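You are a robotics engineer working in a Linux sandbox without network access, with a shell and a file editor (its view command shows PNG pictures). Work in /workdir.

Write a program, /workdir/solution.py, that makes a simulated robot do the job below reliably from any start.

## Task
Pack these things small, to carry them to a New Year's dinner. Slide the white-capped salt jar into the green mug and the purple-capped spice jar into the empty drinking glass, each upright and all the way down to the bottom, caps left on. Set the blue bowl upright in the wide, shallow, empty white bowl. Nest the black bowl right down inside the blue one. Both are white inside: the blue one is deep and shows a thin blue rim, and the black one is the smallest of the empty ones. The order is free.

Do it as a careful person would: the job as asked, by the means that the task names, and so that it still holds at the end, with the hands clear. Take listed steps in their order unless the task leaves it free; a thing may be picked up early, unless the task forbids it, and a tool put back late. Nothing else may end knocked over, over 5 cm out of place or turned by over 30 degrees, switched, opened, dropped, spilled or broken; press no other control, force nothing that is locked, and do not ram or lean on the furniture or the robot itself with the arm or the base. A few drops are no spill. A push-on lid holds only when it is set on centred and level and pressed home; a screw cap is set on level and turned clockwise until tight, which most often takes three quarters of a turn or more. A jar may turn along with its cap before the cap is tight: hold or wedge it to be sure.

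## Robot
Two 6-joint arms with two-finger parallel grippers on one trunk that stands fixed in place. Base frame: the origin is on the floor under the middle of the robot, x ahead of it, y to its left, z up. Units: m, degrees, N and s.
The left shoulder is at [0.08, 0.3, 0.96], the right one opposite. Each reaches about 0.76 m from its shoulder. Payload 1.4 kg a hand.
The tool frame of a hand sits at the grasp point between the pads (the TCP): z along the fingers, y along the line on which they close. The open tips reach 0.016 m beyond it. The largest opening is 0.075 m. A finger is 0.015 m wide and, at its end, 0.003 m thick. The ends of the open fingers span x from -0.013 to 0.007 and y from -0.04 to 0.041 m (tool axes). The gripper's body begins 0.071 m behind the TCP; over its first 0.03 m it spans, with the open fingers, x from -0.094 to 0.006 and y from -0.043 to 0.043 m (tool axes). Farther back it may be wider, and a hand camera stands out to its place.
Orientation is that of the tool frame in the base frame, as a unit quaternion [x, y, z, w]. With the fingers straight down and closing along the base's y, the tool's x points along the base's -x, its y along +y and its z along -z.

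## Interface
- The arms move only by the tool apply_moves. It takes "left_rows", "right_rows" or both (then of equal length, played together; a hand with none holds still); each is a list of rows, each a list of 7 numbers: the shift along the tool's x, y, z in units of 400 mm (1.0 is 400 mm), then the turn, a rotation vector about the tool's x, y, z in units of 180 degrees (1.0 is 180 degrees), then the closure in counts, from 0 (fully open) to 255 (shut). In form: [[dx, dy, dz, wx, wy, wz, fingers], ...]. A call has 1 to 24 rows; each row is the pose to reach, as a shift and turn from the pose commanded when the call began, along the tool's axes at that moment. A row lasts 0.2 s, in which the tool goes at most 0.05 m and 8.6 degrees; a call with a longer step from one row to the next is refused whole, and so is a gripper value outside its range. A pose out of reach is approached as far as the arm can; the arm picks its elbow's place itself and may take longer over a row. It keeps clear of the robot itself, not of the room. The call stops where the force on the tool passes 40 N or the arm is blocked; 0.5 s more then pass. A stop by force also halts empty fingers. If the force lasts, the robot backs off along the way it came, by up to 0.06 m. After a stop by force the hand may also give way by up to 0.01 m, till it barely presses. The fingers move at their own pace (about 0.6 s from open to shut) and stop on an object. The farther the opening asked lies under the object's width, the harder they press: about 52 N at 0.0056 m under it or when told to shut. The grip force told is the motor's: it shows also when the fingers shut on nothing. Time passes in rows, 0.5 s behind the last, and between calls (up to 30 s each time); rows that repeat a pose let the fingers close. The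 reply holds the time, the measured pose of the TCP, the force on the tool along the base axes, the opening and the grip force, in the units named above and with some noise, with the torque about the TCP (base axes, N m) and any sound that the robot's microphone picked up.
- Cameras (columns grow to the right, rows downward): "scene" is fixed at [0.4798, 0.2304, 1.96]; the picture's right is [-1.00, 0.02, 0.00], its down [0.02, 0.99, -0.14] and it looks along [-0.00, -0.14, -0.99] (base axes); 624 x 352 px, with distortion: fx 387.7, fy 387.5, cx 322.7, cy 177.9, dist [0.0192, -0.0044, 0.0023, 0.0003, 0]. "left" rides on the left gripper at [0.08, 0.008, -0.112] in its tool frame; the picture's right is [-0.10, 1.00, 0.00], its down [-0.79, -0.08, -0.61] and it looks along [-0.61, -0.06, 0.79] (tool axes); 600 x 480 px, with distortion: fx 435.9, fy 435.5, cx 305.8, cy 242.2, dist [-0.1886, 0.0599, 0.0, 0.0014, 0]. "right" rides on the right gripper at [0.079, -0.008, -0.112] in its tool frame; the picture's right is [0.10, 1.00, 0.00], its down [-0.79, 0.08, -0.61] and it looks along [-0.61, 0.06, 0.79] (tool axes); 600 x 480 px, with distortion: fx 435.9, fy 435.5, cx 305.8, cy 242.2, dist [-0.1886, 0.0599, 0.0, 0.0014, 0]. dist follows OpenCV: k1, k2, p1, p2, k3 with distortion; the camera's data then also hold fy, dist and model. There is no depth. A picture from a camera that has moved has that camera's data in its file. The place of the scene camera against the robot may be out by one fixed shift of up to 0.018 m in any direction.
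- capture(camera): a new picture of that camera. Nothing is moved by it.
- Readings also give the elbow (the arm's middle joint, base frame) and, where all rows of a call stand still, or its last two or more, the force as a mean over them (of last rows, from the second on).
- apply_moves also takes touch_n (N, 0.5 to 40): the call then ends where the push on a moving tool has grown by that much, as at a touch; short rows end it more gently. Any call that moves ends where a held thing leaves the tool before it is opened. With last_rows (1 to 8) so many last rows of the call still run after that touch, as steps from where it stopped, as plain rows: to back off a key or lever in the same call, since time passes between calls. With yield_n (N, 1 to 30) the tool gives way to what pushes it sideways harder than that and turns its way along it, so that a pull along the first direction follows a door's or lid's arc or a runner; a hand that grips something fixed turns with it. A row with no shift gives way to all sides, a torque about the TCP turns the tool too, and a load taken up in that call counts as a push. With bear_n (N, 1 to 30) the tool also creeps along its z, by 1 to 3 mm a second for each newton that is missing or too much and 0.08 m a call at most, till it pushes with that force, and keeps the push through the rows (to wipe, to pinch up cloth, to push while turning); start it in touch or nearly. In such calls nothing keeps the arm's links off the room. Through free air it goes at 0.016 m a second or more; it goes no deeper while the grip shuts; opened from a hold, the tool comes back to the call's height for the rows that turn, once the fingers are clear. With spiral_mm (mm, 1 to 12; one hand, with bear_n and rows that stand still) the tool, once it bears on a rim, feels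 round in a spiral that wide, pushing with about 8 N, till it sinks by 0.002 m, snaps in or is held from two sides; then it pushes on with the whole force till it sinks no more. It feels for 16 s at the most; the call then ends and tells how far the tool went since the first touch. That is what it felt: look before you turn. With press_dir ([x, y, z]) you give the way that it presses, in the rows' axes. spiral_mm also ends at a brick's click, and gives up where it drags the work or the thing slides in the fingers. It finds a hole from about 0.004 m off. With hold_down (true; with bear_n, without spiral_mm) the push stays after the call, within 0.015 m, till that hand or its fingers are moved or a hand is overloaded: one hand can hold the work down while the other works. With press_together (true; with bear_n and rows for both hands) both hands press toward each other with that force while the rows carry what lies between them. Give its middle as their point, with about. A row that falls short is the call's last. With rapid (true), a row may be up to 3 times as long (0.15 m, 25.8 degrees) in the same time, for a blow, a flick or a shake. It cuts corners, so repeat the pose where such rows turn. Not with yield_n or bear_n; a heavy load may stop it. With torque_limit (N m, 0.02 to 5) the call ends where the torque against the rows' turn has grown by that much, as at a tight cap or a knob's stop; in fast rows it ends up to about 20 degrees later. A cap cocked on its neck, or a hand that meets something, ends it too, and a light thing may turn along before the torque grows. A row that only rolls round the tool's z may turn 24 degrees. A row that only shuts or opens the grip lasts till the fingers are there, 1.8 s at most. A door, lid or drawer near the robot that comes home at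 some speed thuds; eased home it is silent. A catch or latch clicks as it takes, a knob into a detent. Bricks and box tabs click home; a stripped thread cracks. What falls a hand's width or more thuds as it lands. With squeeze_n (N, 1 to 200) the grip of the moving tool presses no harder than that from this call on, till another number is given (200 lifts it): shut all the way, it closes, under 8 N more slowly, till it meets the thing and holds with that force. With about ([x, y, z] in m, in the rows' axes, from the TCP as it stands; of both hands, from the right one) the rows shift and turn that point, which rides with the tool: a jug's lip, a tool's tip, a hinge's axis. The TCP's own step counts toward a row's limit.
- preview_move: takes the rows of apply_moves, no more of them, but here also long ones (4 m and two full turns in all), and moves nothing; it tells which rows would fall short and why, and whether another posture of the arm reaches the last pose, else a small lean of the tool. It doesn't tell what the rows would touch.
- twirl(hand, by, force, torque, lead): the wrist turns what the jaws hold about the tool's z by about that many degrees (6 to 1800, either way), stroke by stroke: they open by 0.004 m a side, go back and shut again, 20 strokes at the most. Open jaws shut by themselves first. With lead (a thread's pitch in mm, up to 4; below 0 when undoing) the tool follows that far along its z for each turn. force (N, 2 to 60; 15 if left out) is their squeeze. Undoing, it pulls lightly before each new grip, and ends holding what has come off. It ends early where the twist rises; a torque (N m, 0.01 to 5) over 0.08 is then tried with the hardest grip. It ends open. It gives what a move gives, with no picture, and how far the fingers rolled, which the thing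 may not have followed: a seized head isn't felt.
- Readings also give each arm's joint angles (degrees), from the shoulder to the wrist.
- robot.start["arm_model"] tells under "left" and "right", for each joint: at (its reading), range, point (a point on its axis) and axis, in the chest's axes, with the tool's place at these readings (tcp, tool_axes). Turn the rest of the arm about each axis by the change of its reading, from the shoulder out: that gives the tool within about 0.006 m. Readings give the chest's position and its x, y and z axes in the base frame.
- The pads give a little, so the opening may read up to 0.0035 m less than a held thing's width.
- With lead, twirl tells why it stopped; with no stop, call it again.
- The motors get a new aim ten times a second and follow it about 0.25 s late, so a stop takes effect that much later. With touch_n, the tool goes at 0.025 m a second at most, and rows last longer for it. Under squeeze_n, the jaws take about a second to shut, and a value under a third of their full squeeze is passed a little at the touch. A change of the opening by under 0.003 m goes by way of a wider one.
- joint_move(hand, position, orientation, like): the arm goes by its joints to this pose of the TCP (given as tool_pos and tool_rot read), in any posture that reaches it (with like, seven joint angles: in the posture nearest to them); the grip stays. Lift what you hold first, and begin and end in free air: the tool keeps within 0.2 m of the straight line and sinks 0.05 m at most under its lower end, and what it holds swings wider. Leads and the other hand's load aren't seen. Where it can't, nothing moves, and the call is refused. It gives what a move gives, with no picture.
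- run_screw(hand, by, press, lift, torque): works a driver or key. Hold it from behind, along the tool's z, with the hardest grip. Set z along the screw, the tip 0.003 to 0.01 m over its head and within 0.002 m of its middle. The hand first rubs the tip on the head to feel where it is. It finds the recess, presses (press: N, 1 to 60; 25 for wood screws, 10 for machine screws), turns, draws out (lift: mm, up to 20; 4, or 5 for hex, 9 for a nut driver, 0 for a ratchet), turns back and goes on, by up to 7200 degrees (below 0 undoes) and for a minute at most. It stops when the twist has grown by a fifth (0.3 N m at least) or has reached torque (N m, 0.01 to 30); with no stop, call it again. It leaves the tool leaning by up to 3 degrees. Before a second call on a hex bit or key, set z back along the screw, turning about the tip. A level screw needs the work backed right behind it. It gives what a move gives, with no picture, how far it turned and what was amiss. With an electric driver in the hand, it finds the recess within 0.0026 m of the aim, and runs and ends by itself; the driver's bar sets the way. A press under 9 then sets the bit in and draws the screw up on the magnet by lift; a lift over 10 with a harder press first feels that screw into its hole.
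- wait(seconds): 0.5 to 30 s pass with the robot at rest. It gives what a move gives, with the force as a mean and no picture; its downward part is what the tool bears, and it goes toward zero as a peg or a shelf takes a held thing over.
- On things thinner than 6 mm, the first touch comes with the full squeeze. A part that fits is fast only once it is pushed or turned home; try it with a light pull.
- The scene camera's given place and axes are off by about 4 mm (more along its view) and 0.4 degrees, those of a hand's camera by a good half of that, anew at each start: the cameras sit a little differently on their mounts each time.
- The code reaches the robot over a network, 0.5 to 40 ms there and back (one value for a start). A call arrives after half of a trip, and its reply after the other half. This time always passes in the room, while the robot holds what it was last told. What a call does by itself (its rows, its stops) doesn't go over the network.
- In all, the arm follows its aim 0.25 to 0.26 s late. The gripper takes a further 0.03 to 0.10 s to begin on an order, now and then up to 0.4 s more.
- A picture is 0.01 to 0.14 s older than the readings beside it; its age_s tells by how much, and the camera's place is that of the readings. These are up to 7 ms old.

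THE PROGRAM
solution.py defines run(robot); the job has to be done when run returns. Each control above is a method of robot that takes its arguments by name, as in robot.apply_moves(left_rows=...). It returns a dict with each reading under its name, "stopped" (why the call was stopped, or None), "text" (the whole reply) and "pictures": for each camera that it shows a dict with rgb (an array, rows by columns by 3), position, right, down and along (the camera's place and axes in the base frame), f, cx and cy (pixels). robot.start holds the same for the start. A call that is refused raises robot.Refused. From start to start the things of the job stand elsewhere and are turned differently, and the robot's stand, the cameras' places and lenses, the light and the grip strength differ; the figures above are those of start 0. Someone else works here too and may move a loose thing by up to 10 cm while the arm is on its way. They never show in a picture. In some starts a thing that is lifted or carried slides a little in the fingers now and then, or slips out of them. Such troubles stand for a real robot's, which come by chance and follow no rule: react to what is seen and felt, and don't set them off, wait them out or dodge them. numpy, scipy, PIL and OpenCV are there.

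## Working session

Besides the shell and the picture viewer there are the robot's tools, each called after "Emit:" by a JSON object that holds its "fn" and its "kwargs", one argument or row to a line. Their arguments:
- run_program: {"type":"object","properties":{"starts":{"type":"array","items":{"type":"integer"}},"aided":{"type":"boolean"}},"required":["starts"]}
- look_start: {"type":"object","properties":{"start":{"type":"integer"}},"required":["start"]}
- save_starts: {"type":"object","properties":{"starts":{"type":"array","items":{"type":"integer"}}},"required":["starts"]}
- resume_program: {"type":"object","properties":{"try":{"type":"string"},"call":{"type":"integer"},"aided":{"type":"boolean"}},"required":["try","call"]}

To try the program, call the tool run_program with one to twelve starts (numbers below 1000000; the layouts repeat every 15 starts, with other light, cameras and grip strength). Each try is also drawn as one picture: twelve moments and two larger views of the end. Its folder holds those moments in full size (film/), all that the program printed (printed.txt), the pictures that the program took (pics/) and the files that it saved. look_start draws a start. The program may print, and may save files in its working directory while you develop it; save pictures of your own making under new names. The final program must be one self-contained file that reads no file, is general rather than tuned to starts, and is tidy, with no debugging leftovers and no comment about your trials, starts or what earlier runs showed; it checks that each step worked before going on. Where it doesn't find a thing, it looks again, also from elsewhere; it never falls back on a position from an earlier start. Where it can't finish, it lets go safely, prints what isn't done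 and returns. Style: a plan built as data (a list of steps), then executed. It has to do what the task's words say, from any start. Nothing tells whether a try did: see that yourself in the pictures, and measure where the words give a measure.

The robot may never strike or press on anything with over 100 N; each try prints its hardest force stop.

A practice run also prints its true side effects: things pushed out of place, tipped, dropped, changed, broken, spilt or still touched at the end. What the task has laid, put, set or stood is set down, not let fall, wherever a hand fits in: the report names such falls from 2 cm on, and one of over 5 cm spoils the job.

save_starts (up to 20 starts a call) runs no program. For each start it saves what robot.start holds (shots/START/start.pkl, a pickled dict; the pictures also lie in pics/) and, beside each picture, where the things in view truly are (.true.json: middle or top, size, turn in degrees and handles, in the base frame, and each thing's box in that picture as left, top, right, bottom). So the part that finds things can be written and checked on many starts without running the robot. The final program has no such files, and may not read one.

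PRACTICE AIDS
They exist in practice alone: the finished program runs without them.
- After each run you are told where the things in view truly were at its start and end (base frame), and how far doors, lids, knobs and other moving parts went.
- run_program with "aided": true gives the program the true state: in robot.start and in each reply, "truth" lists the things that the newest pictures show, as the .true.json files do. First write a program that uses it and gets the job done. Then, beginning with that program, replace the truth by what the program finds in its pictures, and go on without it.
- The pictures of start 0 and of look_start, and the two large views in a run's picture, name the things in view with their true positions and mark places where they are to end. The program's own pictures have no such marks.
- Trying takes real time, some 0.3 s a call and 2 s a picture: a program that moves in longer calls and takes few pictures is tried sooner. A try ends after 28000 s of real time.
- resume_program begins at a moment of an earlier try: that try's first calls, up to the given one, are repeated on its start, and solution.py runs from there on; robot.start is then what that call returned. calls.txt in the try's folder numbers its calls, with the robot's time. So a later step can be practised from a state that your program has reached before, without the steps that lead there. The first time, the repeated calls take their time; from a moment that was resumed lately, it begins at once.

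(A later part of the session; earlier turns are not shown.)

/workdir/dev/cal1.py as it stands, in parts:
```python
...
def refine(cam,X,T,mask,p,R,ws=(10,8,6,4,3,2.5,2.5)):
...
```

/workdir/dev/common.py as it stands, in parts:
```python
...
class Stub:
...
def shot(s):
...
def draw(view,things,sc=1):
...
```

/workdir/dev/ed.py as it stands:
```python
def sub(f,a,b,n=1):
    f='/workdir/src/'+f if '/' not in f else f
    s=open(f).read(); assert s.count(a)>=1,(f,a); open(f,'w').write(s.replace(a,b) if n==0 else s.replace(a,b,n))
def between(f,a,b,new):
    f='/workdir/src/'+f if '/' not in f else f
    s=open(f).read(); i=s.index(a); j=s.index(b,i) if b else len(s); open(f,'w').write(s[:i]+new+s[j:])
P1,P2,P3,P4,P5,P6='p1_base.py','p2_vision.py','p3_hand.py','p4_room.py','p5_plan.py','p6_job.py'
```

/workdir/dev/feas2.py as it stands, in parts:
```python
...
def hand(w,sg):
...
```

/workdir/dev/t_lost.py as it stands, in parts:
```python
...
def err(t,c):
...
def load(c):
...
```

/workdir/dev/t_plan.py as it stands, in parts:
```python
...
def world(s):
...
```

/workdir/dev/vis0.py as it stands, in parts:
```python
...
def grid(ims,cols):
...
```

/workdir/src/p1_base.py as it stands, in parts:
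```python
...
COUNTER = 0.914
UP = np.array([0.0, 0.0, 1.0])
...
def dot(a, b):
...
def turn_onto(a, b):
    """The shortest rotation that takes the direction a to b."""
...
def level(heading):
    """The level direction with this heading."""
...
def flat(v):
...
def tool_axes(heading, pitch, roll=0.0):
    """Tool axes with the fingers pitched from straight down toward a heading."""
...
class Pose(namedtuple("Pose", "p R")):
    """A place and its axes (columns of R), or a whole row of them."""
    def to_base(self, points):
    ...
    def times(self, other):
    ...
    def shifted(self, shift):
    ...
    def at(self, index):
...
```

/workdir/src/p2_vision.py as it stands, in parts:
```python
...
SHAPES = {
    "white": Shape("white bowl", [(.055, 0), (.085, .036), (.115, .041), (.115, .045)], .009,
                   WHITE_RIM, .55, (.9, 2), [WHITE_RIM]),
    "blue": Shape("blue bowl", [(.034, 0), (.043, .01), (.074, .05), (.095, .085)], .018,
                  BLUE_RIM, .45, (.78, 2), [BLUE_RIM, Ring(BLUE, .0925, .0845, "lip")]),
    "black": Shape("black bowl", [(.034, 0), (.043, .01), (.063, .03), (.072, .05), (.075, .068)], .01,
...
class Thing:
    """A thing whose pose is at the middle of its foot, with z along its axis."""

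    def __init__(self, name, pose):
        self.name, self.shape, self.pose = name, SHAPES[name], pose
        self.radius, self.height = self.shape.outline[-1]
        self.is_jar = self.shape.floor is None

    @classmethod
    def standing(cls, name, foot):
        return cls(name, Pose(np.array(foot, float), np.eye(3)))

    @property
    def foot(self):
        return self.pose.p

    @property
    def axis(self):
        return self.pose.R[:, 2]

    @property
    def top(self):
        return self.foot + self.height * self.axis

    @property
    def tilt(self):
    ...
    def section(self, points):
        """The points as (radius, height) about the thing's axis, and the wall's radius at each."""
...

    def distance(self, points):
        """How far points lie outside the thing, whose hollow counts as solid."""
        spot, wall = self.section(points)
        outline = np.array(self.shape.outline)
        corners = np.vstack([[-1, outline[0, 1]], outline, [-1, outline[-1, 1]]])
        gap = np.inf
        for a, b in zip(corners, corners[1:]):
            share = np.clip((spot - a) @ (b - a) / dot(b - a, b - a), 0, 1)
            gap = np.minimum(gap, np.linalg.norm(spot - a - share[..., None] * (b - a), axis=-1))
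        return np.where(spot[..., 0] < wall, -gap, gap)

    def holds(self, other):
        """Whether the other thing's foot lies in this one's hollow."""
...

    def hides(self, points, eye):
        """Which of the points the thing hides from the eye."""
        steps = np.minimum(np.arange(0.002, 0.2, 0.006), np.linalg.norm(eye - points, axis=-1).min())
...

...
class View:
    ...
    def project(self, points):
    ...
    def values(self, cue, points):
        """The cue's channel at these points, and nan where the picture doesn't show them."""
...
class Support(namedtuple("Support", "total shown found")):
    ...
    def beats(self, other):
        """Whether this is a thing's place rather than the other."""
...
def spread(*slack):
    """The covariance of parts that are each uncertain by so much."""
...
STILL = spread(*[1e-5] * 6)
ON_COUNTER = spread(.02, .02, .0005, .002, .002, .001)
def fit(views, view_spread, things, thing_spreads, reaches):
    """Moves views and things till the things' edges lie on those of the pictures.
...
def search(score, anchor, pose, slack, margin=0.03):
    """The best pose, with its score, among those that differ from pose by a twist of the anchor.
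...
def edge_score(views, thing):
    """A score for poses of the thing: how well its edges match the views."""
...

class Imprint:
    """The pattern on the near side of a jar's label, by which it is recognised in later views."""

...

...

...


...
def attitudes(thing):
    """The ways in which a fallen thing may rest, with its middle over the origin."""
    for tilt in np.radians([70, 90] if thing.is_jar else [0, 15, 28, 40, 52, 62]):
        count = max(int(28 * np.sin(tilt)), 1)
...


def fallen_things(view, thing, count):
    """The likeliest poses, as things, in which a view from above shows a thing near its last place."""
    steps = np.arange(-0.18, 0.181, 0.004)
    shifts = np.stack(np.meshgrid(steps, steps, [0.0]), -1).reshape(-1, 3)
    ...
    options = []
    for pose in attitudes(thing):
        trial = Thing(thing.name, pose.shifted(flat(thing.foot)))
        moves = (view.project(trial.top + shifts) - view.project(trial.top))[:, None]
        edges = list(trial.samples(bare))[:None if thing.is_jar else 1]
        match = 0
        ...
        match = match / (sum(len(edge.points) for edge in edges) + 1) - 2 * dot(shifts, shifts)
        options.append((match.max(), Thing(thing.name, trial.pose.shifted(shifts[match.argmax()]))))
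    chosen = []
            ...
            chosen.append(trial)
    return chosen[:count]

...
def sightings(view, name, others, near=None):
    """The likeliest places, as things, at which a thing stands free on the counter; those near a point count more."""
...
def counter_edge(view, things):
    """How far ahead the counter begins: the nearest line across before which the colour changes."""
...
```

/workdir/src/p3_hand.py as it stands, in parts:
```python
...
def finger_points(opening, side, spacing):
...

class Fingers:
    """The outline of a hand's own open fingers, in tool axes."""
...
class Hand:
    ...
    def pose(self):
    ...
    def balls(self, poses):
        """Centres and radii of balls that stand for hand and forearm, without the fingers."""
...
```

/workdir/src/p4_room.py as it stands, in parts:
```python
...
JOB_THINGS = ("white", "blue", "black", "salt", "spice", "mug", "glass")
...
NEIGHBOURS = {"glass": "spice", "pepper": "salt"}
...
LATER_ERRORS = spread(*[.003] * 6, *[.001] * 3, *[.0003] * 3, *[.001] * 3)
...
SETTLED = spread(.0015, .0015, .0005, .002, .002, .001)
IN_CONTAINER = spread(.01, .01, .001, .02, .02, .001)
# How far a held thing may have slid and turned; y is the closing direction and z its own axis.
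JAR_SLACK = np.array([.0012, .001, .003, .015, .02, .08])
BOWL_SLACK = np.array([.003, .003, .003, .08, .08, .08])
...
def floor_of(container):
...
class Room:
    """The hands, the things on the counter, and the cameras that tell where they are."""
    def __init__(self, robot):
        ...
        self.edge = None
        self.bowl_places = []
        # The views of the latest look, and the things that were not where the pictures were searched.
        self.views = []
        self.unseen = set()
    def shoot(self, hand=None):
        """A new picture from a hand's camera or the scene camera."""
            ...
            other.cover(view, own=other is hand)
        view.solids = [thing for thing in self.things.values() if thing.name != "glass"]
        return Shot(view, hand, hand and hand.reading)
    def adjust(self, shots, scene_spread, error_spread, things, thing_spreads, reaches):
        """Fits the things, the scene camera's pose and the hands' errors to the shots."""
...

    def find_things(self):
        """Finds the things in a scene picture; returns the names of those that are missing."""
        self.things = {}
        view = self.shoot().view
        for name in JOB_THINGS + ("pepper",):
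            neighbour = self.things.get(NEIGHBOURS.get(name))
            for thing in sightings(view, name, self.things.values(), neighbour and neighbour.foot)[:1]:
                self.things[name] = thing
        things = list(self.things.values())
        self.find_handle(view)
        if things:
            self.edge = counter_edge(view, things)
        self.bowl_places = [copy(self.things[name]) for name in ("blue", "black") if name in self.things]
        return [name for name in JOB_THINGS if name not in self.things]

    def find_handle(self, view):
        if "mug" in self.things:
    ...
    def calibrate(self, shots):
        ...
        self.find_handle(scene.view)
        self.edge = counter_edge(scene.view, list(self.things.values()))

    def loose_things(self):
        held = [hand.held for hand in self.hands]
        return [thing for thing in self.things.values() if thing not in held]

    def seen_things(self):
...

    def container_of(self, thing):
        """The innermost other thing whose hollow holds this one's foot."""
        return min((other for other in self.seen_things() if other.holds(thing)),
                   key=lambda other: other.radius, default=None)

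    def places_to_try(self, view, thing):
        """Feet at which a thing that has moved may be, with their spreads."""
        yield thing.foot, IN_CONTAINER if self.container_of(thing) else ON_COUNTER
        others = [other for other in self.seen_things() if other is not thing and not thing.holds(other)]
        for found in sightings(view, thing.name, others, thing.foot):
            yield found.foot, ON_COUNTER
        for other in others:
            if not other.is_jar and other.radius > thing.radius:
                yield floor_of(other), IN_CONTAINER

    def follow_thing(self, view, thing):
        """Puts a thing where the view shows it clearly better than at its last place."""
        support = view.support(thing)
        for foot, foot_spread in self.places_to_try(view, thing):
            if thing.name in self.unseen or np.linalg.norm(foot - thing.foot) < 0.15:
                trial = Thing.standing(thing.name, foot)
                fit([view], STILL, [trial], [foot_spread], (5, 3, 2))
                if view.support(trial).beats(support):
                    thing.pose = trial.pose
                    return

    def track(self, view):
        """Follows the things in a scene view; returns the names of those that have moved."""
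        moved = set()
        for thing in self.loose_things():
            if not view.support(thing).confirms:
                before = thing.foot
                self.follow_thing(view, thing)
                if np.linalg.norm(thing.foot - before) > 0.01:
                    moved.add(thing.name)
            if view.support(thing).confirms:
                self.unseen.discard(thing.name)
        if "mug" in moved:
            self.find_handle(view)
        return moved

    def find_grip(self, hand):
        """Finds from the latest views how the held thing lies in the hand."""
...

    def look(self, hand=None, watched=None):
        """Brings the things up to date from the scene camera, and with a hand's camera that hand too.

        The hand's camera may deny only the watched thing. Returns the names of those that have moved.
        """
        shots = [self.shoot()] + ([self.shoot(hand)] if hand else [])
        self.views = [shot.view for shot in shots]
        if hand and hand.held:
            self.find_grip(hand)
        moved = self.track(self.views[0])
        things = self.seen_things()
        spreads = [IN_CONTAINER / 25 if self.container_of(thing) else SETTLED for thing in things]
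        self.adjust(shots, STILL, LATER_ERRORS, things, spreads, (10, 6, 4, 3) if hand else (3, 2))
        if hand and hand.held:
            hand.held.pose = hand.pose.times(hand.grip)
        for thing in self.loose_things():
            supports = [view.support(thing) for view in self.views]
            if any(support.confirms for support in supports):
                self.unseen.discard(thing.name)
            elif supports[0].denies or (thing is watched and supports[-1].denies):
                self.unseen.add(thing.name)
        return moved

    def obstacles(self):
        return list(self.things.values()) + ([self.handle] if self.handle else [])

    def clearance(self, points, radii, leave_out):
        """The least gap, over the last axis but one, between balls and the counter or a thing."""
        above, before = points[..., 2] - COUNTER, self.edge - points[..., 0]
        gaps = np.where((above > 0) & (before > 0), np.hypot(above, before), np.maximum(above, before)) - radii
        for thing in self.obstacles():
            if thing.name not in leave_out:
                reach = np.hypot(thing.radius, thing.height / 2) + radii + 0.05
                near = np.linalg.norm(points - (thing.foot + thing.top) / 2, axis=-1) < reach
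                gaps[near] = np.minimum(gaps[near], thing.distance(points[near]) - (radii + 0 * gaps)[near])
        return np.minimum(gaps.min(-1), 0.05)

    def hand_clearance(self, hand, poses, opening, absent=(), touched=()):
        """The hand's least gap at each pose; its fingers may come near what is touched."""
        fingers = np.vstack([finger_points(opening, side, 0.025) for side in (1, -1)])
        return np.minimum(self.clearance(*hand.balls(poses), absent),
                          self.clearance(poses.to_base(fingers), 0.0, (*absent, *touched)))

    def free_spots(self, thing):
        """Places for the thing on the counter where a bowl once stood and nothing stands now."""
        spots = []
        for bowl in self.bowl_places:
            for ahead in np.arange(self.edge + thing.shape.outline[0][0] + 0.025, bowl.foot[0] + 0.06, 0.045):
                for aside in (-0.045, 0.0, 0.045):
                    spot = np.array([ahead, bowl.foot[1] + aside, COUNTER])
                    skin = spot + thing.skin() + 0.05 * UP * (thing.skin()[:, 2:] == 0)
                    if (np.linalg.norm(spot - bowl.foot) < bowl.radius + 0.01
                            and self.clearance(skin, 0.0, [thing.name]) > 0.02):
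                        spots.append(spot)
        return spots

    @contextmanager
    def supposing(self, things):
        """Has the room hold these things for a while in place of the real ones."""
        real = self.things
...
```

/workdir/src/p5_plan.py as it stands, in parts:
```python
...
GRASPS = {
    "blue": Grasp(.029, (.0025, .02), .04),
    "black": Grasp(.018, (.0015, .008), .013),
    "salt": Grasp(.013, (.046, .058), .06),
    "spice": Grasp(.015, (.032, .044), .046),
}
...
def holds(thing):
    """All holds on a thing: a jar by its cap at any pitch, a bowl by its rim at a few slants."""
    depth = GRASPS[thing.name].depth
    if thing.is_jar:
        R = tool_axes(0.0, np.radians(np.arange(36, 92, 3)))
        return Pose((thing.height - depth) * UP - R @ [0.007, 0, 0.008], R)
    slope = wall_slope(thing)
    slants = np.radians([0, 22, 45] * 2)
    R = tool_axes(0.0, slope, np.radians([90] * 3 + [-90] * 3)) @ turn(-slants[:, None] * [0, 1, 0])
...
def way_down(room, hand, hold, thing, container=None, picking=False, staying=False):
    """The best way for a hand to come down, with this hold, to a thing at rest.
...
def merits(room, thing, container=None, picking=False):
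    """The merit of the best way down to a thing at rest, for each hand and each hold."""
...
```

```bash
cd /workdir && python3 - <<'EOF'
exec(open('dev/ed.py').read())
sub(P5,'''    depth = GRASPS[thing.name].depth
    if thing.is_jar:
        R = tool_axes(0.0, np.radians(np.arange(36, 92, 3)))''','''    depth = GRASPS[thing.name].depth
    if thing.lies:
        R = tool_axes(0.0, np.radians(np.r_[-140:-39:10, 40:141:10]))
        return Pose((thing.height - 0.028) * UP - R @ [0.001, 0, 0.009], R)
    if thing.is_jar:
        R = tool_axes(0.0, np.radians(np.arange(36, 92, 3)))''')
sub(P5,"All holds on a thing: a jar by its cap at any pitch, a bowl by its rim at a few slants.","All holds on a thing: a jar by its cap, or lying by its body, at any pitch; a bowl by its rim.")
EOF
cat > dev/t_lying.py <<'EOF'
exec(open('/workdir/dev/t_plan.py').read().split("if __name__")[0])
def lying(name,mid,heading):
    R=turn_onto(UP,level(heading)); t=Thing(name,Pose(np.zeros(3),R)); t.pose=Pose(np.r_[mid[:2],COUNTER+t.radius]-t.height/2*R[:,2],R); return t
if __name__=='__main__':
  r=world(0); r.things={}; r.handle=None
  for name in ('spice','salt'):
    t=lying(name,[.5,.3],0); H=holds(t)
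    stand=np.max([[[way_down(r,h,H.at(i),Thing.standing(name,[x,y*h.outward,COUNTER])).merit for i in range(len(H.p))] for h in r.hands] for x in(.45,.5,.55,.62) for y in (.3,)],0)
    print(name,'stand',(stand[0]*1e3).round())
    for y in (0.05,.15,.3,.45):
      for x in (.5,.56,.62,.66,.7,.74):
        o=''
        for hd in range(0,360,30):
            t=lying(name,[x,y],np.radians(hd)); r.things={name:t}; m=merits(r,t,picking=True)
            o+=' S' if np.minimum(m,stand).max()>=0.006 else ' p' if m.max()>=0.006 else ' .'
        print(x,y,o,flush=True)
    r.things={}
EOF
time python3 dev/t_lying.py
```

```text
spice stand [ -58.  -63.  -62.  -60.  -62. -114.   -2.   -0.   18.   24.   24.   25.   25.   25.   25.   25.   25.   -0.  -23.  -62.  -91.  -78.]
0.5 0.05  p p S S S S S S S S p p
0.56 0.05  p p p S S S S S S p p p
0.62 0.05  p p . . S S S S S . p p
0.66 0.05  p . . . S S S S . . . p
0.7 0.05  . . . . . S . . . . . .
0.74 0.05  . . . . . . . . . . . .
0.5 0.15  p S S S S S S S S S S p
0.56 0.15  p p p S S S S S S p p p
0.62 0.15  p p . . S S S S . . p p
0.66 0.15  p p . . S S S S . . p p
0.7 0.15  p . . . . S S . . . . p
0.74 0.15  . . . . . . . . . . . .
0.5 0.3  p S S S S S S S S S S S
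0.56 0.3  p p p S S S S S S S p p
0.62 0.3  p p p . S S S S S . p p
0.66 0.3  p p p . S S S S S . p p
0.7 0.3  p p . . . S S S . . . p
0.74 0.3  . . . . . . S . . . . .
0.5 0.45  p p S S S S S S S S S S
0.56 0.45  p p p p S S S S S S p p
0.62 0.45  p p p . . S S S S . . p
0.66 0.45  p p p . . S S S S . . p
0.7 0.45  p p . . . . S S . . . .
0.74 0.45  . . . . . . . . . . . .
salt stand [ -55.  -64.  -64.  -60.  -62. -112.   -0.   -1.   13.   24.   24.   25.   25.   25.   25.   25.   25.   -3.  -26.  -65.  -91.  -75.]
0.5 0.05  p S S S S S S S S S S p
0.56 0.05  p p S S S S S S S S p p
0.62 0.05  p p p . S S S S S p p p
0.66 0.05  p p . . S S S S . . p p
0.7 0.05  . . . . . S . . . . . .
0.74 0.05  . . . . . . . . . . . .
0.5 0.15  p S S S S S S S S S S p
0.56 0.15  p p S S S S S S S S p p
0.62 0.15  p p p S S S S S S p p p
0.66 0.15  p p . . S S S S . . p p
0.7 0.15  p p . . S S S S . . . p
0.74 0.15  . . . . . . S . . . . .
0.5 0.3  p S S S S S S S S S S S
0.56 0.3  p p S S S S S S S S S p
0.62 0.3  p p p S S S S S S S p p
0.66 0.3  p p p . S S S S S . p p
0.7 0.3  p p p . S S S S S . p p
0.74 0.3  . . . . . S S S . . . .
0.5 0.45  p p S S S S S S S S S S
0.56 0.45  p p p S S S S S S S S p
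0.62 0.45  p p p p S S S S S S p p
0.66 0.45  p p p . . S S S S . . p
0.7 0.45  p p . . . S S S S . . p
0.74 0.45  . . . . . . S . . . . .
real	0m51.166s
user	0m50.338s
sys	0m0.035s
```

```bash
cd /workdir && ls runs | tr '\n' ' '; echo; grep -l "left the tool" runs/*/* 2>/dev/null | head -30; grep -h "left the tool" runs/0{0,10,11}*/printed.txt | cut -c1-150
```

```text
002_start0 003_start0 003_start2 004_start0 004_start2 005_start0 006_start0 006_start14 006_start3 006_start5 006_start7 006_start8 007_start2 008_start1 008_start2 008_start4 009_start2 010_start1 010_start2 010_start4 011_start15 011_start18 011_start20 011_start21 011_start22 011_start23 011_start24 011_start25 012_start15 012_start16 012_start17 012_start18 012_start19 012_start21 
runs/007_start2/debug.txt
runs/007_start2/log.pkl
runs/007_start2/printed.txt
runs/008_start4/debug.txt
runs/008_start4/log.pkl
runs/008_start4/printed.txt
runs/010_start2/debug.txt
runs/010_start2/log.pkl
runs/010_start2/printed.txt
runs/011_start15/debug.txt
runs/011_start15/log.pkl
runs/011_start15/printed.txt
runs/011_start18/debug.txt
runs/011_start18/log.pkl
runs/011_start18/printed.txt
runs/011_start23/debug.txt
runs/011_start23/log.pkl
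runs/011_start23/printed.txt
runs/012_start18/debug.txt
runs/012_start18/log.pkl
<run_path>.Trouble: the left arm was stopped: stopped in row 9 (left hand): the held thing left the tool; the commanded pose is now the measured one
black the left arm was stopped: stopped in row 8 (left hand): the held thing left the tool; the commanded pose is now the measured one
blue bowl: the right arm was stopped: stopped in row 9 (right hand): the held thing left the tool; the commanded pose is now the measured one
black bowl: the left arm was stopped: stopped in row 11 (left hand): the held thing left the tool; the commanded pose is now the measured one
spice jar: the left arm was stopped: stopped in row 9 (left hand): the held thing left the tool; the commanded pose is now the measured one
black bowl: the left arm was stopped: stopped in row 11 (left hand): the held thing left the tool; the commanded pose is now the measured one
```

```bash
cd /workdir && cat dev/harness.py dev/hooks.py dev/e4.py dev/build.py dev/s.sh; cat dev/t_lost.py | head -30
```

```text
# ======================= dev harness (not part of the final program) =======================
import pickle as _pk, time as _tm, traceback as _tb, sys as _sys
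_dbgf = open('debug.txt', 'w')
np.set_printoptions(linewidth=220, suppress=True, precision=2)
def dbg(*a): print(*a, file=_dbgf, flush=True)
class _Tap:
    def __init__(s, robot):
        s.r = robot; s.start = robot.start; s.Refused = robot.Refused; s.log = []; s.truth = {}; s.states = []
        s.see(robot.start)
    def see(s, d):
        for t in d.get('truth') or []: s.truth[t['name']] = t
    def __getattr__(s, name):
        f = getattr(s.r, name)
        def call(**kw):
            d = f(**kw); s.log.append((name, kw, {**d, 'pictures': {k: {**p, 'rgb': None} for k, p in (d.get('pictures') or {}).items()}})); s.see(d)
            if name == 'apply_moves':
                a = 'left' if 'left_rows' in kw else 'right'; r = kw[a + '_rows']
                dbg(f"  #{len(s.log)} {a[0]} n{len(r)} t{d['clock']:.0f} d{np.array(r[-1][:3])*400} p{np.array(d[a+'_tool_pos'])*1e3} F{d[a+'_contact_force']} w{d[a+'_grip_width']*1e3:.1f} g{d[a+'_gripper_force']}",
                    {k: v for k, v in kw.items() if 'rows' not in k and k != 'press_dir'} or '', d['stopped'] or '', d.get('heard') or '')
            elif name != 'capture': dbg(f'  #{len(s.log)}', name, kw)
            return d
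        return call
exec(open('/workdir/dev/hooks.py').read())
_run = run
def run(robot):
    global TAP
    TAP = _Tap(robot); t = _tm.process_time()
    try: _run(TAP)
    except Exception: dbg(_tb.format_exc()); print('CRASH', _tb.format_exc()[-400:])
    finally:
        dbg('cpu', _tm.process_time() - t)
        if type(robot).__name__ not in ('Fake', 'Replay'): _pk.dump({'start': robot.start, 'log': TAP.log}, open('log.pkl', 'wb')); _pk.dump(TAP.states, open('cases.pkl', 'wb'))
def _true():
    T=TAP.truth; o={}
    for n,k in(('noodle bowl','blue'),('pasta bowl','white'),('cereal bowl','black'),('tumbler','glass'),('coarse salt jar','salt'),('garlic powder jar','spice'),('mug','mug')):
        if n in T:
            c=np.array(T[n]['centre'],float)
            if k=='mug': c-=0.018*level(np.radians(T[n]['yaw']))
            o[k]=(c,T[n]['tilt'])
    return o
_MID=dict(blue=.0425,white=.0225,black=.034,glass=.046,salt=.04,spice=.043,mug=.0475)
def report(room,tag,names=None):
    T=_true()
    dbg(tag,' '.join(f"{k}{((t.foot+_MID[k]*t.axis-T[k][0])*1e3).round(1)}" + (f"tilt{np.degrees(t.tilt):.1f}/{T[k][1]}" if T[k][1] or t.tilt>0.01 else '') for k,t in room.things.items() if k in T and (not names or k in names)))
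def wrap(owner,name,after=None,before=None):
    f=owner[name] if isinstance(owner,dict) else getattr(owner,name)
    def g(*a,**k):
        if before: before(*a,**k)
        r=f(*a,**k)
        if after: after(r,*a,**k)
        return r
    if isinstance(owner,dict): owner[name]=g
    else: setattr(owner,name,g)
def _cal(r,room,shots):
    report(room,'calibrated')
    for h in room.hands: dbg(h.side,'joints',np.degrees(h.errors[:6]),'base',h.errors[6:9]*1e3,'tip',h.errors[9:12]*1e3,np.degrees(h.errors[12:]),'mount',h.mount.p*1e3)
    for v,h,rd in shots:
        tw=(h.real(rd).times(h.mount) if h else room.scene_pose).twist_to(v.pose)
        dbg(' ',h.side[0] if h else 's',tw[:3]*1e3,np.degrees(tw[3:]),' '.join(f'{k[:3]}{s.found}/{s.shown}' for k,t in room.things.items() for s in [v.support(t)] if s.shown))
wrap(Room,'calibrate',_cal)
wrap(Room,'find_things',lambda r,room:(report(room,'found'),dbg('missing',r,'edge',room.edge)))
def _before_look(room,hand=None,*a):
    room._p0=hand.pose if hand else None; room._g0=hand.grip if hand and hand.held else None
def _sup(room): return ' || '.join(' '.join(f'{k[:3]}{s.found}/{s.shown}' for k,t in room.things.items() for s in [v.support(t)] if s.shown>9) for v in room.views)
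def _draw(room,tag=''):
    for h,v in enumerate(room.views):
        im=v.rgb.copy(); im[v.free==0]=im[v.free==0]*0.7+[50,0,0]; sc=1 if h else 2
        im=cv2.resize(im.clip(0,255).astype(np.uint8),None,fx=sc,fy=sc,interpolation=cv2.INTER_CUBIC)
        for t in room.things.values():
            for e in t.samples(v):
                px,n=v.edge_pixels(e); of,f=v.edge_offsets(e.cue,px,n,3); f&=np.abs(of)<1.3
                for p,ok in zip(px[v.shows(px)],f[v.shows(px)]): cv2.circle(im,tuple(((p+.5)*sc-.5).round().astype(int).tolist()),1,(0,255,0) if ok else (255,0,0),-1)
        if not h:
            c=((v.project(np.mean([t.foot for t in room.things.values()],0))+.5)*sc).astype(int); im=cv2.getRectSubPix(im,(600,480),tuple(map(float,c)))
        cv2.imwrite(f"look{len(TAP.log):03d}{'h' if h else 's'}{tag}.jpg",im[...,::-1],[1,80])
_CUR=[]
def _look(r,room,hand=None,*a):
    o=''
    if hand:
        tw=room._p0.twist_to(hand.pose); o+=f' hand {(tw[:3]*1e3).round(1)}'
        if room._g0: tw=room._g0.twist_to(hand.grip); o+=f' grip {(tw[:3]*1e3).round(1)} {np.degrees(tw[3:]).round(1)} {getattr(room,"_sc","")}'
    report(room,f'LOOK {r or ""} {"UNSEEN "+str(room.unseen) if room.unseen else ""}{o}',_CUR+list(r)); dbg('      ',_sup(room)); _draw(room)
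    TAP.states.append(dict(call=len(TAP.log),side=hand and hand.side,scene=tuple(room.scene_pose),edge=room.edge,things={k:tuple(t.pose) for k,t in room.things.items()},truth=_true(),raw=dict(TAP.truth),unseen=set(room.unseen),handle=room.handle and tuple(room.handle.pose),
        hands={h.side:dict(errors=h.errors.copy(),mount=tuple(h.mount),reading=tuple(h.reading),opening=h.opening,held=h.held and h.held.name,grip=h.grip and tuple(h.grip)) for h in room.hands}))
wrap(Room,'look',_look,_before_look)
def _grip(r,room,hand):
    sc=partial(hand.imprint.likeness,room.views[-1]) if hand.held.is_jar else edge_score(room.views,hand.held); room._sc=f'score {sc(row_of([hand.held.pose]),0.001)[0]:.2f}'
wrap(Room,'find_grip',_grip)
def _miss(h,goal): tw=h.pose.twist_to(goal); return f'{(tw[:3]*1e3).round(1)} {np.degrees(tw[3:]).round(1)} sag {np.degrees(h.sag).round(1)}'
wrap(Hand,'settle',lambda r,h,goal,*a:dbg('    settled',_miss(h,goal)))
wrap(Hand,'through',lambda r,h,*p,**k:dbg('       miss',_miss(h,p[-1])))
wrap(Hand,'set_down',lambda r,h,goal:dbg('    SET DOWN',_miss(h,goal),'foot',(h.held.foot*1e3).round(1),'tilt',np.degrees(h.held.tilt).round(1),'true',_true().get(h.held.name)))
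wrap(globals(),'next_move',lambda m,room,t,c:(_CUR.__setitem__(slice(None),[t.name,c.name]),dbg('MOVE',t.name,m.hand.side,'merit',round(m.merit*1e3),'pitch',np.degrees(np.arccos(-m.hold.R[2,2])).round(),m.container and m.container.name,m.foot)))
for _n in('pick','place','let_go','examine','step_back'): wrap(globals(),_n,before=lambda *a,_n=_n:dbg('==',_n,*( [repr(_sys.exc_info()[1])[:200]] if _n=='step_back' else [])))
wrap(globals(),'examine',lambda r,room,h,t:(report(room,'EXAMINED',_CUR),dbg('   foot',(t.foot*1e3).round(1),'tilt',np.degrees(t.tilt).round(1),'in',getattr(room.container_of(t),'name',None))))
def _route(p,room,hand,goal,gap):
    if hand.held: T=p.times(hand.grip); dbg('    route foot z',((T.p[::max(len(T.p)//8,1),2]-COUNTER)*1e3).round(),'tilt',np.degrees(np.arccos(T.R[::max(len(T.p)//8,1),2,2].clip(-1,1))).round())
wrap(globals(),'route',_route)
# ---- practice only: lets a carried thing go on purpose, to exercise the recovery
DROPS=globals().get('DROPS',{})
_follow=Hand.follow
def _follow_drop(hand,path,speed,unloading=False):
    want=DROPS.get(hand.held.name) if hand.held and speed==CARRYING_SPEED else None
    if want is not None:
        high=np.flatnonzero(path.times(hand.grip).p[:,2]-COUNTER>want[0]); high=high[high>3]
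        if len(high):
            k=high[min(int(want[1]*len(high)),len(high)-1)]; del DROPS[hand.held.name]
            _follow(hand,path.at(slice(k+1)),speed); v=unit(path.p[k]-path.p[k-2])*0.02@hand.pose.R
            dbg('== DROP',hand.held.name,'at',(hand.held.foot*1e3).round()); hand.closure=255*(1-(hand.opening+0.012)/FULL_OPENING)
            hand.play([np.r_[v*i,0,0,0] for i in(.4,1.2,1.8)]); hand.set_opening(0.0); hand.lead=hand.sag=np.zeros(6)
            raise Trouble('test drop')
    _follow(hand,path,speed,unloading)
Hand.follow=_follow_drop
DROPS={}
def run(robot):
    room=Room(robot); get_ready(room); room.look()
    rng=np.random.default_rng(int(abs(room.things['white'].foot[1])*1e7))
    for a,b in(('spice','glass'),('salt','mug'),('black','blue'),('blue','white')):
        thing,container=room.things[a],room.things[b]
        for attempt in range(3):
            move=next_move(room,thing,container); hand=move.hand
            if move.merit<0.004: break
            DROPS[a]=(0.07 if thing.is_jar and move.container else 0.04,rng.uniform(0,1))
            try:
                pick(room,hand,thing,move.hold)
                if thing.is_jar and not move.container: hand.follow(straight([hand.pose,hand.pose.shifted(0.07*UP),hand.pose.shifted([-0.09,0,0.07]).twisted(np.r_[0,0,0,0,-0.3,0])]),CARRYING_SPEED)
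                place(room,hand,move.foot,move.container); examine(room,hand,thing); break
            except Trouble as e:
                lost=hand.held is not None
                try:
                    step_back(room,hand)
                    if lost:
                        c=_true()[a][0]; thing.pose=Pose(c-_MID[a]*UP,np.eye(3)); room.unseen.add(a)
                        for h,ang in((hand,(35,0,0)),(hand,(45,0,25))):
                            if go_to_view(room,h,c,*ang): room.look(h)
                        park(room,hand); room.look(); break
                except Trouble as e2: dbg('== fail',e2)
import glob,sys
s=''.join(open(f).read() for f in sorted(glob.glob('/workdir/src/p*.py')))
for a in sys.argv[1:]:
    if a.endswith('.py'): s+='\n'+open('/workdir/dev/'+a).read()
if 'final' not in sys.argv: s+=open('/workdir/dev/harness.py').read().replace("exec(open('/workdir/dev/hooks.py').read())",open('/workdir/dev/hooks.py').read())
open('/workdir/solution.py','w').write(s); print(len(s.splitlines()),'lines')
#!/bin/bash
# short view of a try's debug log: s.sh RUN [from-pattern] [lines]
awk -v p="${2:-MOVE}" '$0~p{f=1} f' /workdir/runs/$1/debug.txt | grep -E "MOVE|==|SET DOWN|EXAMINED|^   foot|stopped|squeeze|grip|UNSEEN|LOOK \{|Trace|Error|cpu" | cut -c1-${4:-190} | head -${3:-70}
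exec(open('/workdir/dev/common.py').read())
C=pickle.load(open('/tmp/lost.pkl','rb'))
def mk(d):
    v=View.__new__(View); v.__dict__=dict(d); v.rgb=d['rgb'].astype(np.float32); v.free=d['free'].astype(np.float32); v.pose=v.guess=Pose(*d['pose']); v.cached={}; return v
def err(t,c):
    e=np.linalg.norm(t.foot+MID[t.name]*t.axis-c['truth'][0])*1e3
    a=np.degrees(np.arccos(np.clip(dot(t.axis,unit(c['cap']-c['truth'][0])),-1,1))) if t.is_jar and c['truth'][1]>20 else abs(np.degrees(t.tilt)-c['truth'][1])
    return f'{e:.0f}/{a:.0f}'
def load(c):
    solids=[Thing(k,Pose(*p)) for k,p in c['things'].items() if k not in(c['name'],'glass')]
    V=[mk(c['scene'])]+[mk(h) for h in c['hands']]
    for v in V: v.solids=solids
    return V
def changed(v,b):
    d=copy(v); d.cached={}; d.free=v.free*b.free; d.rgb=v.rgb-b.rgb+np.percentile(v.rgb[v.free>0][::7],70,axis=0).astype(np.float32); return d
if __name__=='__main__':
  for c in C:
    if c['truth'][0][2]<0: continue
    V=load(c); t=Thing.standing(c['name'],c['near']); o=f"{c['run'][-2:]} {c['name']:5s} {c['truth'][1]:2d}"
    for v in (V[0],changed(V[0],mk(c['before']))):
        t0=time.time(); L=fallen_things(v,t,6); o+=' | '+' '.join(f'{err(x,c):7s}' for x in L)
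    print(o,f'{time.time()-t0:.1f}s',flush=True)
```

```bash
cd /workdir && python3 - <<'EOF'
exec(open('dev/ed.py').read())
# ---- things
sub(P2,'''    @property
    def foot(self):''','''    @classmethod
    def lying(cls, name, spot, heading):
        """A jar on its side, with its middle over the spot and its cap toward the heading."""
        radius, height = SHAPES[name].outline[-1]
        return cls(name, Pose(spot + radius * UP - height / 2 * level(heading), turn_onto(UP, level(heading))))

    @property
    def foot(self):''')
sub(P2,'''    @property
    def tilt(self):''','''    @property
    def middle(self):
        return (self.foot + self.top) / 2

    @property
    def tilt(self):''')
between(P2,'    def distance(self, points):','    def hides(self','''    def distance(self, points, hollow=False):
        """How far points lie outside the thing, whose hollow counts as solid; or else from its wall."""
        spot, wall = self.section(points)
        outline = np.array(self.shape.outline)
        corners = np.vstack([[-1, outline[0, 1]], outline, [-1, outline[-1, 1]]])[:-1 if hollow else None]
        gap = np.inf
        for a, b in zip(corners, corners[1:]):
            share = np.clip((spot - a) @ (b - a) / dot(b - a, b - a), 0, 1)
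            gap = np.minimum(gap, np.linalg.norm(spot - a - share[..., None] * (b - a), axis=-1))
        return gap if hollow else np.where(spot[..., 0] < wall, -gap, gap)

    def has_room_for(self, name):
        return not self.is_jar and self.radius > SHAPES[name].outline[-1][0] + 0.005

    def holds(self, other):
        """Whether the other thing's lowest point lies in this one's hollow."""
        skin = other.pose.to_base(other.skin())
        lowest = (skin[np.argmin(skin[:, 2])] + other.middle) / 2 if other.tilt > 0.3 else other.foot + 0.002 * UP
        return self.has_room_for(other.name) and self.distance(lowest) < 0

''')
sub(P2,"[70, 90] if thing.is_jar","[0, 70, 90] if thing.is_jar")
between(P2,'def fallen_things','    steps = np.arange(-0.18','''def fallen_things(view, name, near):
    """The likeliest poses, as things, in which a view from above shows a fallen thing near a point."""
''')
sub(P2,'''    for pose in attitudes(thing):
        trial = Thing(thing.name, pose.shifted(flat(thing.foot)))''','''    for pose in attitudes(Thing.standing(name, near)):
        trial = Thing(name, pose.shifted(flat(near)))''')
sub(P2,"[:None if thing.is_jar else 1]","[:None if trial.is_jar else 1]")
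sub(P2,"Thing(thing.name, trial.pose.shifted(shifts","Thing(name, trial.pose.shifted(shifts")
sub(P2,"return chosen[:count]","return chosen[:5]")
sub(P2,'''class Imprint:''','''def refine(views, thing):
    """Fits a thing, whose pose is only roughly known, to views that stay as they are."""
    slack = np.array([.005, .005, .004, .03, .03, .12] if thing.is_jar else [.006, .006, .007, .12, .12, .12])
    for view in views:
        view.guess = view.pose
    fit(views[:1], STILL, [thing], [spread(*slack * [2, 2, .2, .5, .5, 1])], (4, 3, 2))
    thing.pose = search(edge_score(views, thing), Pose(thing.middle, np.eye(3)), thing.pose, slack)[0]
    fit(views, block_diag(*[STILL] * len(views)), [thing], [spread(*slack)], (5, 3, 2))


class Imprint:''')

# ---- room
sub(P4,"IN_CONTAINER = spread(.01, .01, .001, .02, .02, .001)\n","IN_CONTAINER = spread(.01, .01, .001, .02, .02, .001)\nFALLEN = spread(.003, .003, .002, .02, .02, .02)\n")
sub(P4,"        self.bowl_places = []\n","        self.first_places = []\n")
sub(P4,"""        # The views of the latest look, and the things that were not where the pictures were searched.
""","""        # The views of the latest look, and the names of the things whose place isn't sure.
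""")
sub(P4,'''        view.solids = [thing for thing in self.things.values() if thing.name != "glass"]''','''        view.solids = [thing for name, thing in self.things.items() if name not in {"glass", *self.unseen}]''')
between(P4,'    def find_things(self):','    def find_handle','''    def find_things(self):
        """Finds the things in a scene picture."""
        self.things = {}
        view = self.shoot().view
        for name in JOB_THINGS + ("pepper",):
            neighbour = self.things.get(NEIGHBOURS.get(name))
            for thing in sightings(view, name, self.things.values(), neighbour and neighbour.foot)[:1]:
                self.things[name] = thing
        self.unseen = set(JOB_THINGS) - set(self.things)
        self.find_handle(view)
        if self.things:
            self.edge = counter_edge(view, list(self.things.values()))

''')
sub(P4,'''        self.edge = counter_edge(scene.view, list(self.things.values()))
''','''        self.edge = counter_edge(scene.view, list(self.things.values()))
        self.first_places = [copy(thing) for thing in things]
        self.unseen |= {thing.name for thing in things
                        if not any(shot.view.support(thing).confirms for shot in shots[1:])}
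''')
between(P4,'    def container_of','    def find_grip','''    def container_of(self, thing):
        """The innermost other thing whose hollow holds this one."""
        return min((other for other in self.seen_things() if other.holds(thing)),
                   key=lambda other: other.radius, default=None)

    def upright_guesses(self, views, name, near):
        """Where a thing may stand, on the counter or in another one."""
        last = self.things.get(name)
        others = [other for other in self.seen_things() if other is not last and not (last and last.holds(other))]
        return ([thing for view in views for thing in sightings(view, name, others, near)]
                + [Thing.standing(name, floor_of(other)) for other in others if other.has_room_for(name)])

    def follow_thing(self, view, thing):
        """Puts a thing at a nearby place where the view shows it clearly better."""
        support = view.support(thing)
        guesses = [Thing.standing(thing.name, thing.foot)] + self.upright_guesses([view], thing.name, thing.foot)
        for trial in guesses:
            if np.linalg.norm(trial.foot - thing.foot) < 0.15:
                fit([view], STILL, [trial], [IN_CONTAINER if self.container_of(trial) else ON_COUNTER], (5, 3, 2))
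                if view.support(trial).beats(support):
                    thing.pose = trial.pose
                    return

    def track(self, view):
        """Follows the upright things in a scene view; returns the names of those that have moved."""
        moved = set()
        for thing in self.seen_things():
            if not (thing.has_fallen or view.support(thing).confirms):
                before = thing.foot
                self.follow_thing(view, thing)
                if np.linalg.norm(thing.foot - before) > 0.01:
                    moved.add(thing.name)
        if "mug" in moved:
            self.find_handle(view)
        return moved

    def find_again(self, name, views, near):
        """Searches a scene view and a hand's view for a thing in any pose, and takes it if they confirm it."""
        def worth(trial):
            supports = [view.support(trial) for view in views]
            return supports[0].worth + Support(*np.sum(supports, 0)).worth

        trials = self.upright_guesses(views, name, near) + (fallen_things(views[0], name, near) * (name in GRASPS))
        trials += [copy(self.things[name])] if name in self.things else []
        for trial in trials:
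            refine(views, trial)
        best = max(trials, key=worth, default=None)
        if not (best and views[1].support(best).confirms):
            return
        container = self.container_of(best)
        base = floor_of(container)[2] if container else COUNTER
        if not best.has_fallen and abs(best.foot[2] - base) < 0.007:
            best = Thing.standing(name, flat(best.top) + base * UP)
        self.things.setdefault(name, best).pose = best.pose
        self.unseen.discard(name)
        if name == "mug":
            self.find_handle(views[0])

''')
between(P4,'    def look(self','    def obstacles','''    def look(self, hand=None, watched=None):
        """Brings the things up to date from the scene camera, and with a hand's camera that hand too.

        A hand's view may put only the watched thing in doubt. Returns the names of those that have moved.
        """
        shots = [self.shoot()] + ([self.shoot(hand)] if hand else [])
        self.views = [shot.view for shot in shots]
        if hand and hand.held:
            self.find_grip(hand)
        moved = self.track(self.views[0])
        things = self.seen_things()
        spreads = [FALLEN if thing.has_fallen else IN_CONTAINER / 25 if self.container_of(thing) else SETTLED
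                   for thing in things]
        self.adjust(shots, STILL, LATER_ERRORS, things, spreads, (10, 6, 4, 3) if hand else (3, 2))
        if hand and hand.held:
            hand.held.pose = hand.pose.times(hand.grip)
        for thing in things:
            supports = [view.support(thing) for view in self.views]
            if (thing is watched or not hand) and supports[-1].denies and not supports[0].confirms:
                self.unseen.add(thing.name)
        return moved

''')
between(P4,'    def clearance(self','    @contextmanager','''    def clearance(self, points, radii, leave_out):
        """The least gap, over the last axis but one, between balls and the counter or a thing."""
        above, before = points[..., 2] - COUNTER, self.edge - points[..., 0]
        gaps = np.where((above > 0) & (before > 0), np.hypot(above, before), np.maximum(above, before)) - radii
        for thing in self.obstacles():
            if thing.name not in leave_out:
                reach = np.hypot(thing.radius, thing.height / 2) + radii + 0.05
                near = np.linalg.norm(points - thing.middle, axis=-1) < reach
                gaps[near] = np.minimum(gaps[near], thing.distance(points[near]) - (radii + 0 * gaps)[near])
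        return np.minimum(gaps.min(-1), 0.05)

    def hand_clearance(self, hand, poses, opening, absent=(), touched=()):
        """The hand's least gap at each pose; its fingers may come near what is touched."""
        return np.minimum(self.clearance(*hand.balls(poses), absent),
                          self.clearance(poses.to_base(both_fingers(opening, 0.025)), 0.0, (*absent, *touched)))

    def is_free(self, thing):
        """Whether a thing would keep clear of the others."""
        skin = thing.pose.to_base(thing.skin())
        return all(min(other.distance(skin).min(), other.distance(thing.middle)) > 0.02
                   for other in self.obstacles() if other.name != thing.name)

    def free_spots(self, thing):
        """Places on the counter where a thing once stood, and where there is room for this one."""
        spots = []
        for place in self.first_places:
            spots += [place.foot] * (place.name == thing.name)
            for ahead in np.arange(self.edge + thing.shape.outline[0][0] + 0.025, place.foot[0] + 0.06, 0.045):
                row = np.array([[ahead, place.foot[1] + aside, COUNTER] for aside in (-0.045, 0.0, 0.045)])
                spots += list(row[np.linalg.norm(row - place.foot, axis=1) < place.radius + 0.01])
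        return [spot for spot in spots if self.is_free(Thing.standing(thing.name, spot))]

''')
sub(P2,'''    @property
    def lies(self):''','''    @property
    def has_fallen(self):
        return self.tilt > np.radians(5)

    @property
    def lies(self):''')
sub(P3,'''class Fingers:''','''def both_fingers(opening, spacing):
    return np.vstack([finger_points(opening, side, spacing) for side in (1, -1)])


class Fingers:''')
EOF
cat > dev/t_again.py <<'EOF'
exec(open('/workdir/dev/t_lost.py').read().split("if __name__")[0])
room=Room(Stub(shot(0)))
for c in C:
    if c['truth'][0][2]<0: continue
    o=f"{c['run'][-2:]} {c['name']:5s} {c['truth'][1]:2d}"; t0=time.time()
    for k in (1,2):
        V=load(c); t=Thing.standing(c['name'],flat(c['near'])+COUNTER*UP)
        room.things={k:Thing(k,Pose(*p)) for k,p in c['things'].items()}; room.things[t.name]=t; room.unseen={t.name}
        W=[V[0],V[k]]; room.find_again(t.name,W,t.foot)
        o+=' | '+('UNSEEN' if room.unseen else f"{err(t,c):6s} {' '.join(f'{s.found}/{s.shown}' for s in [v.support(t) for v in W])} in {getattr(room.container_of(t),'name','')}")
    print(o,f'{(time.time()-t0)/2:.1f}s',flush=True)
EOF
python3 dev/t_again.py
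```

```text
15 spice  0 | 6/6    48/48 47/94 in glass | 1/0    47/48 36/111 in glass 3.6s
15 black  6 | 1/0    47/81 206/206 in  | UNSEEN 4.9s
15 blue  54 | 2/1    125/137 84/103 in  | 2/1    120/137 85/102 in  4.0s
16 spice 90 | UNSEEN | 2/1    77/118 76/121 in  3.4s
16 salt  90 | UNSEEN | UNSEEN 2.9s
16 black  0 | 4/0    48/72 24/206 in white | 4/0    48/72 8/208 in white 3.6s
16 blue   7 | 1/0    56/79 202/205 in  | 3/0    55/79 205/205 in  4.5s
17 spice 90 | UNSEEN | 4/7    65/93 35/63 in  3.5s
17 black  1 | 3/1    50/73 146/206 in  | 3/1    49/73 55/208 in  3.5s
17 blue  50 | 1/0    87/109 91/117 in  | 1/0    84/108 108/144 in  4.2s
18 spice 90 | UNSEEN | 1/1    72/89 33/52 in  3.8s
18 salt   0 | 2/0    29/29 65/79 in  | 3/0    29/29 75/79 in  3.6s
18 blue  39 | 5/1    61/110 53/57 in  | 3/0    70/110 43/49 in  3.1s
19 spice  0 | 2/0    29/29 106/107 in glass | 2/0    29/29 65/110 in glass 3.6s
19 salt  90 | UNSEEN | UNSEEN 3.1s
19 blue   0 | 2/0    74/108 139/198 in  | 4/0    80/108 136/205 in  3.9s
21 spice  0 | 3/0    29/29 62/106 in  | 2/0    29/29 108/109 in  3.9s
21 salt  90 | UNSEEN | UNSEEN 3.5s
21 black  1 | 1/1    61/84 199/206 in  | 1/1    58/84 90/208 in  4.1s
21 blue   1 | 3/1    84/111 186/204 in  | 3/1    82/111 148/205 in  4.7s
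```

```bash
cd /workdir && python3 - <<'EOF'
exec(open('dev/ed.py').read())
sub(P4,'''            best = Thing.standing(name, flat(best.top) + base * UP)
''','''            best = Thing.standing(name, flat(best.top) + base * UP)
            fit(views, block_diag(STILL, STILL), [best], [ON_COUNTER], (6, 4, 3))
''')
EOF
cat > dev/t_again2.py <<'EOF'
exec(open('/workdir/dev/t_lost.py').read().split("if __name__")[0])
room=Room(Stub(shot(0))); ims=[]
for c in C:
    if c['truth'][0][2]<0 or not(c['truth'][1]==90 or (c['name']=='black' and c['truth'][1]==6)): continue
    o=f"{c['run'][-2:]} {c['name']:5s} {c['truth'][1]:2d}"; t0=time.time()
    for k in (1,2):
        V=load(c); t=Thing.standing(c['name'],flat(c['near'])+COUNTER*UP)
        room.things={k:Thing(k,Pose(*p)) for k,p in c['things'].items()}; room.things[t.name]=t; room.unseen={t.name}
        W=[V[0],V[k]]; T=room.upright_guesses(W,t.name,t.foot)+fallen_things(W[0],t.name,t.foot)
        for x in T: refine(W,x)
        w=lambda x:W[0].support(x).worth+Support(*np.sum([v.support(x) for v in W],0)).worth
        T.sort(key=lambda x:-w(x))
        o+=' | '+' ; '.join(f"{err(x,c):6s} {' '.join(f'{s.found}/{s.shown}' for s in [v.support(x) for v in W])}" for x in T[:2])
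        if c['name']=='salt' or k==1:
            u=(W[1].project(T[0].middle)*2).astype(int); ims.append(cv2.getRectSubPix(np.ascontiguousarray(draw(W[1],T[:1],2)),(300,300),tuple(map(float,u))))
    print(o,flush=True)
cv2.imwrite('/workdir/view/m.png',grid(ims,5))
EOF
python3 dev/t_again2.py
```

```text
15 black  6 | 1/0    47/81 206/206 ; 1/0    47/81 206/206 | 4/33   85/114 11/59 ; 3/0    21/81 209/209
16 spice 90 | 1/1    71/118 43/90 ; 2/3    64/113 36/86 | 2/1    77/118 76/121 ; 3/2    66/113 73/113
16 salt  90 | 4/6    66/99 0/0 ; 3/1    60/98 3/6 | 5/5    63/99 0/0 ; 3/0    61/98 0/0
17 spice 90 | 4/2    82/118 19/48 ; 14/17  60/113 6/7 | 4/7    65/93 35/63 ; 19/18  60/113 0/20
18 spice 90 | 3/2    72/91 7/10 ; 13/21  58/113 25/93 | 1/1    72/89 33/52 ; 21/19  75/116 22/96
19 salt  90 | 4/1    75/99 10/29 ; 620/90 21/30 0/0 | 4/1    76/99 0/0 ; 145/88 15/26 40/49
21 salt  90 | 4/3    69/94 0/0 ; 10/18  57/95 25/58 | 4/4    67/94 0/0 ; 10/19  58/94 15/33
```

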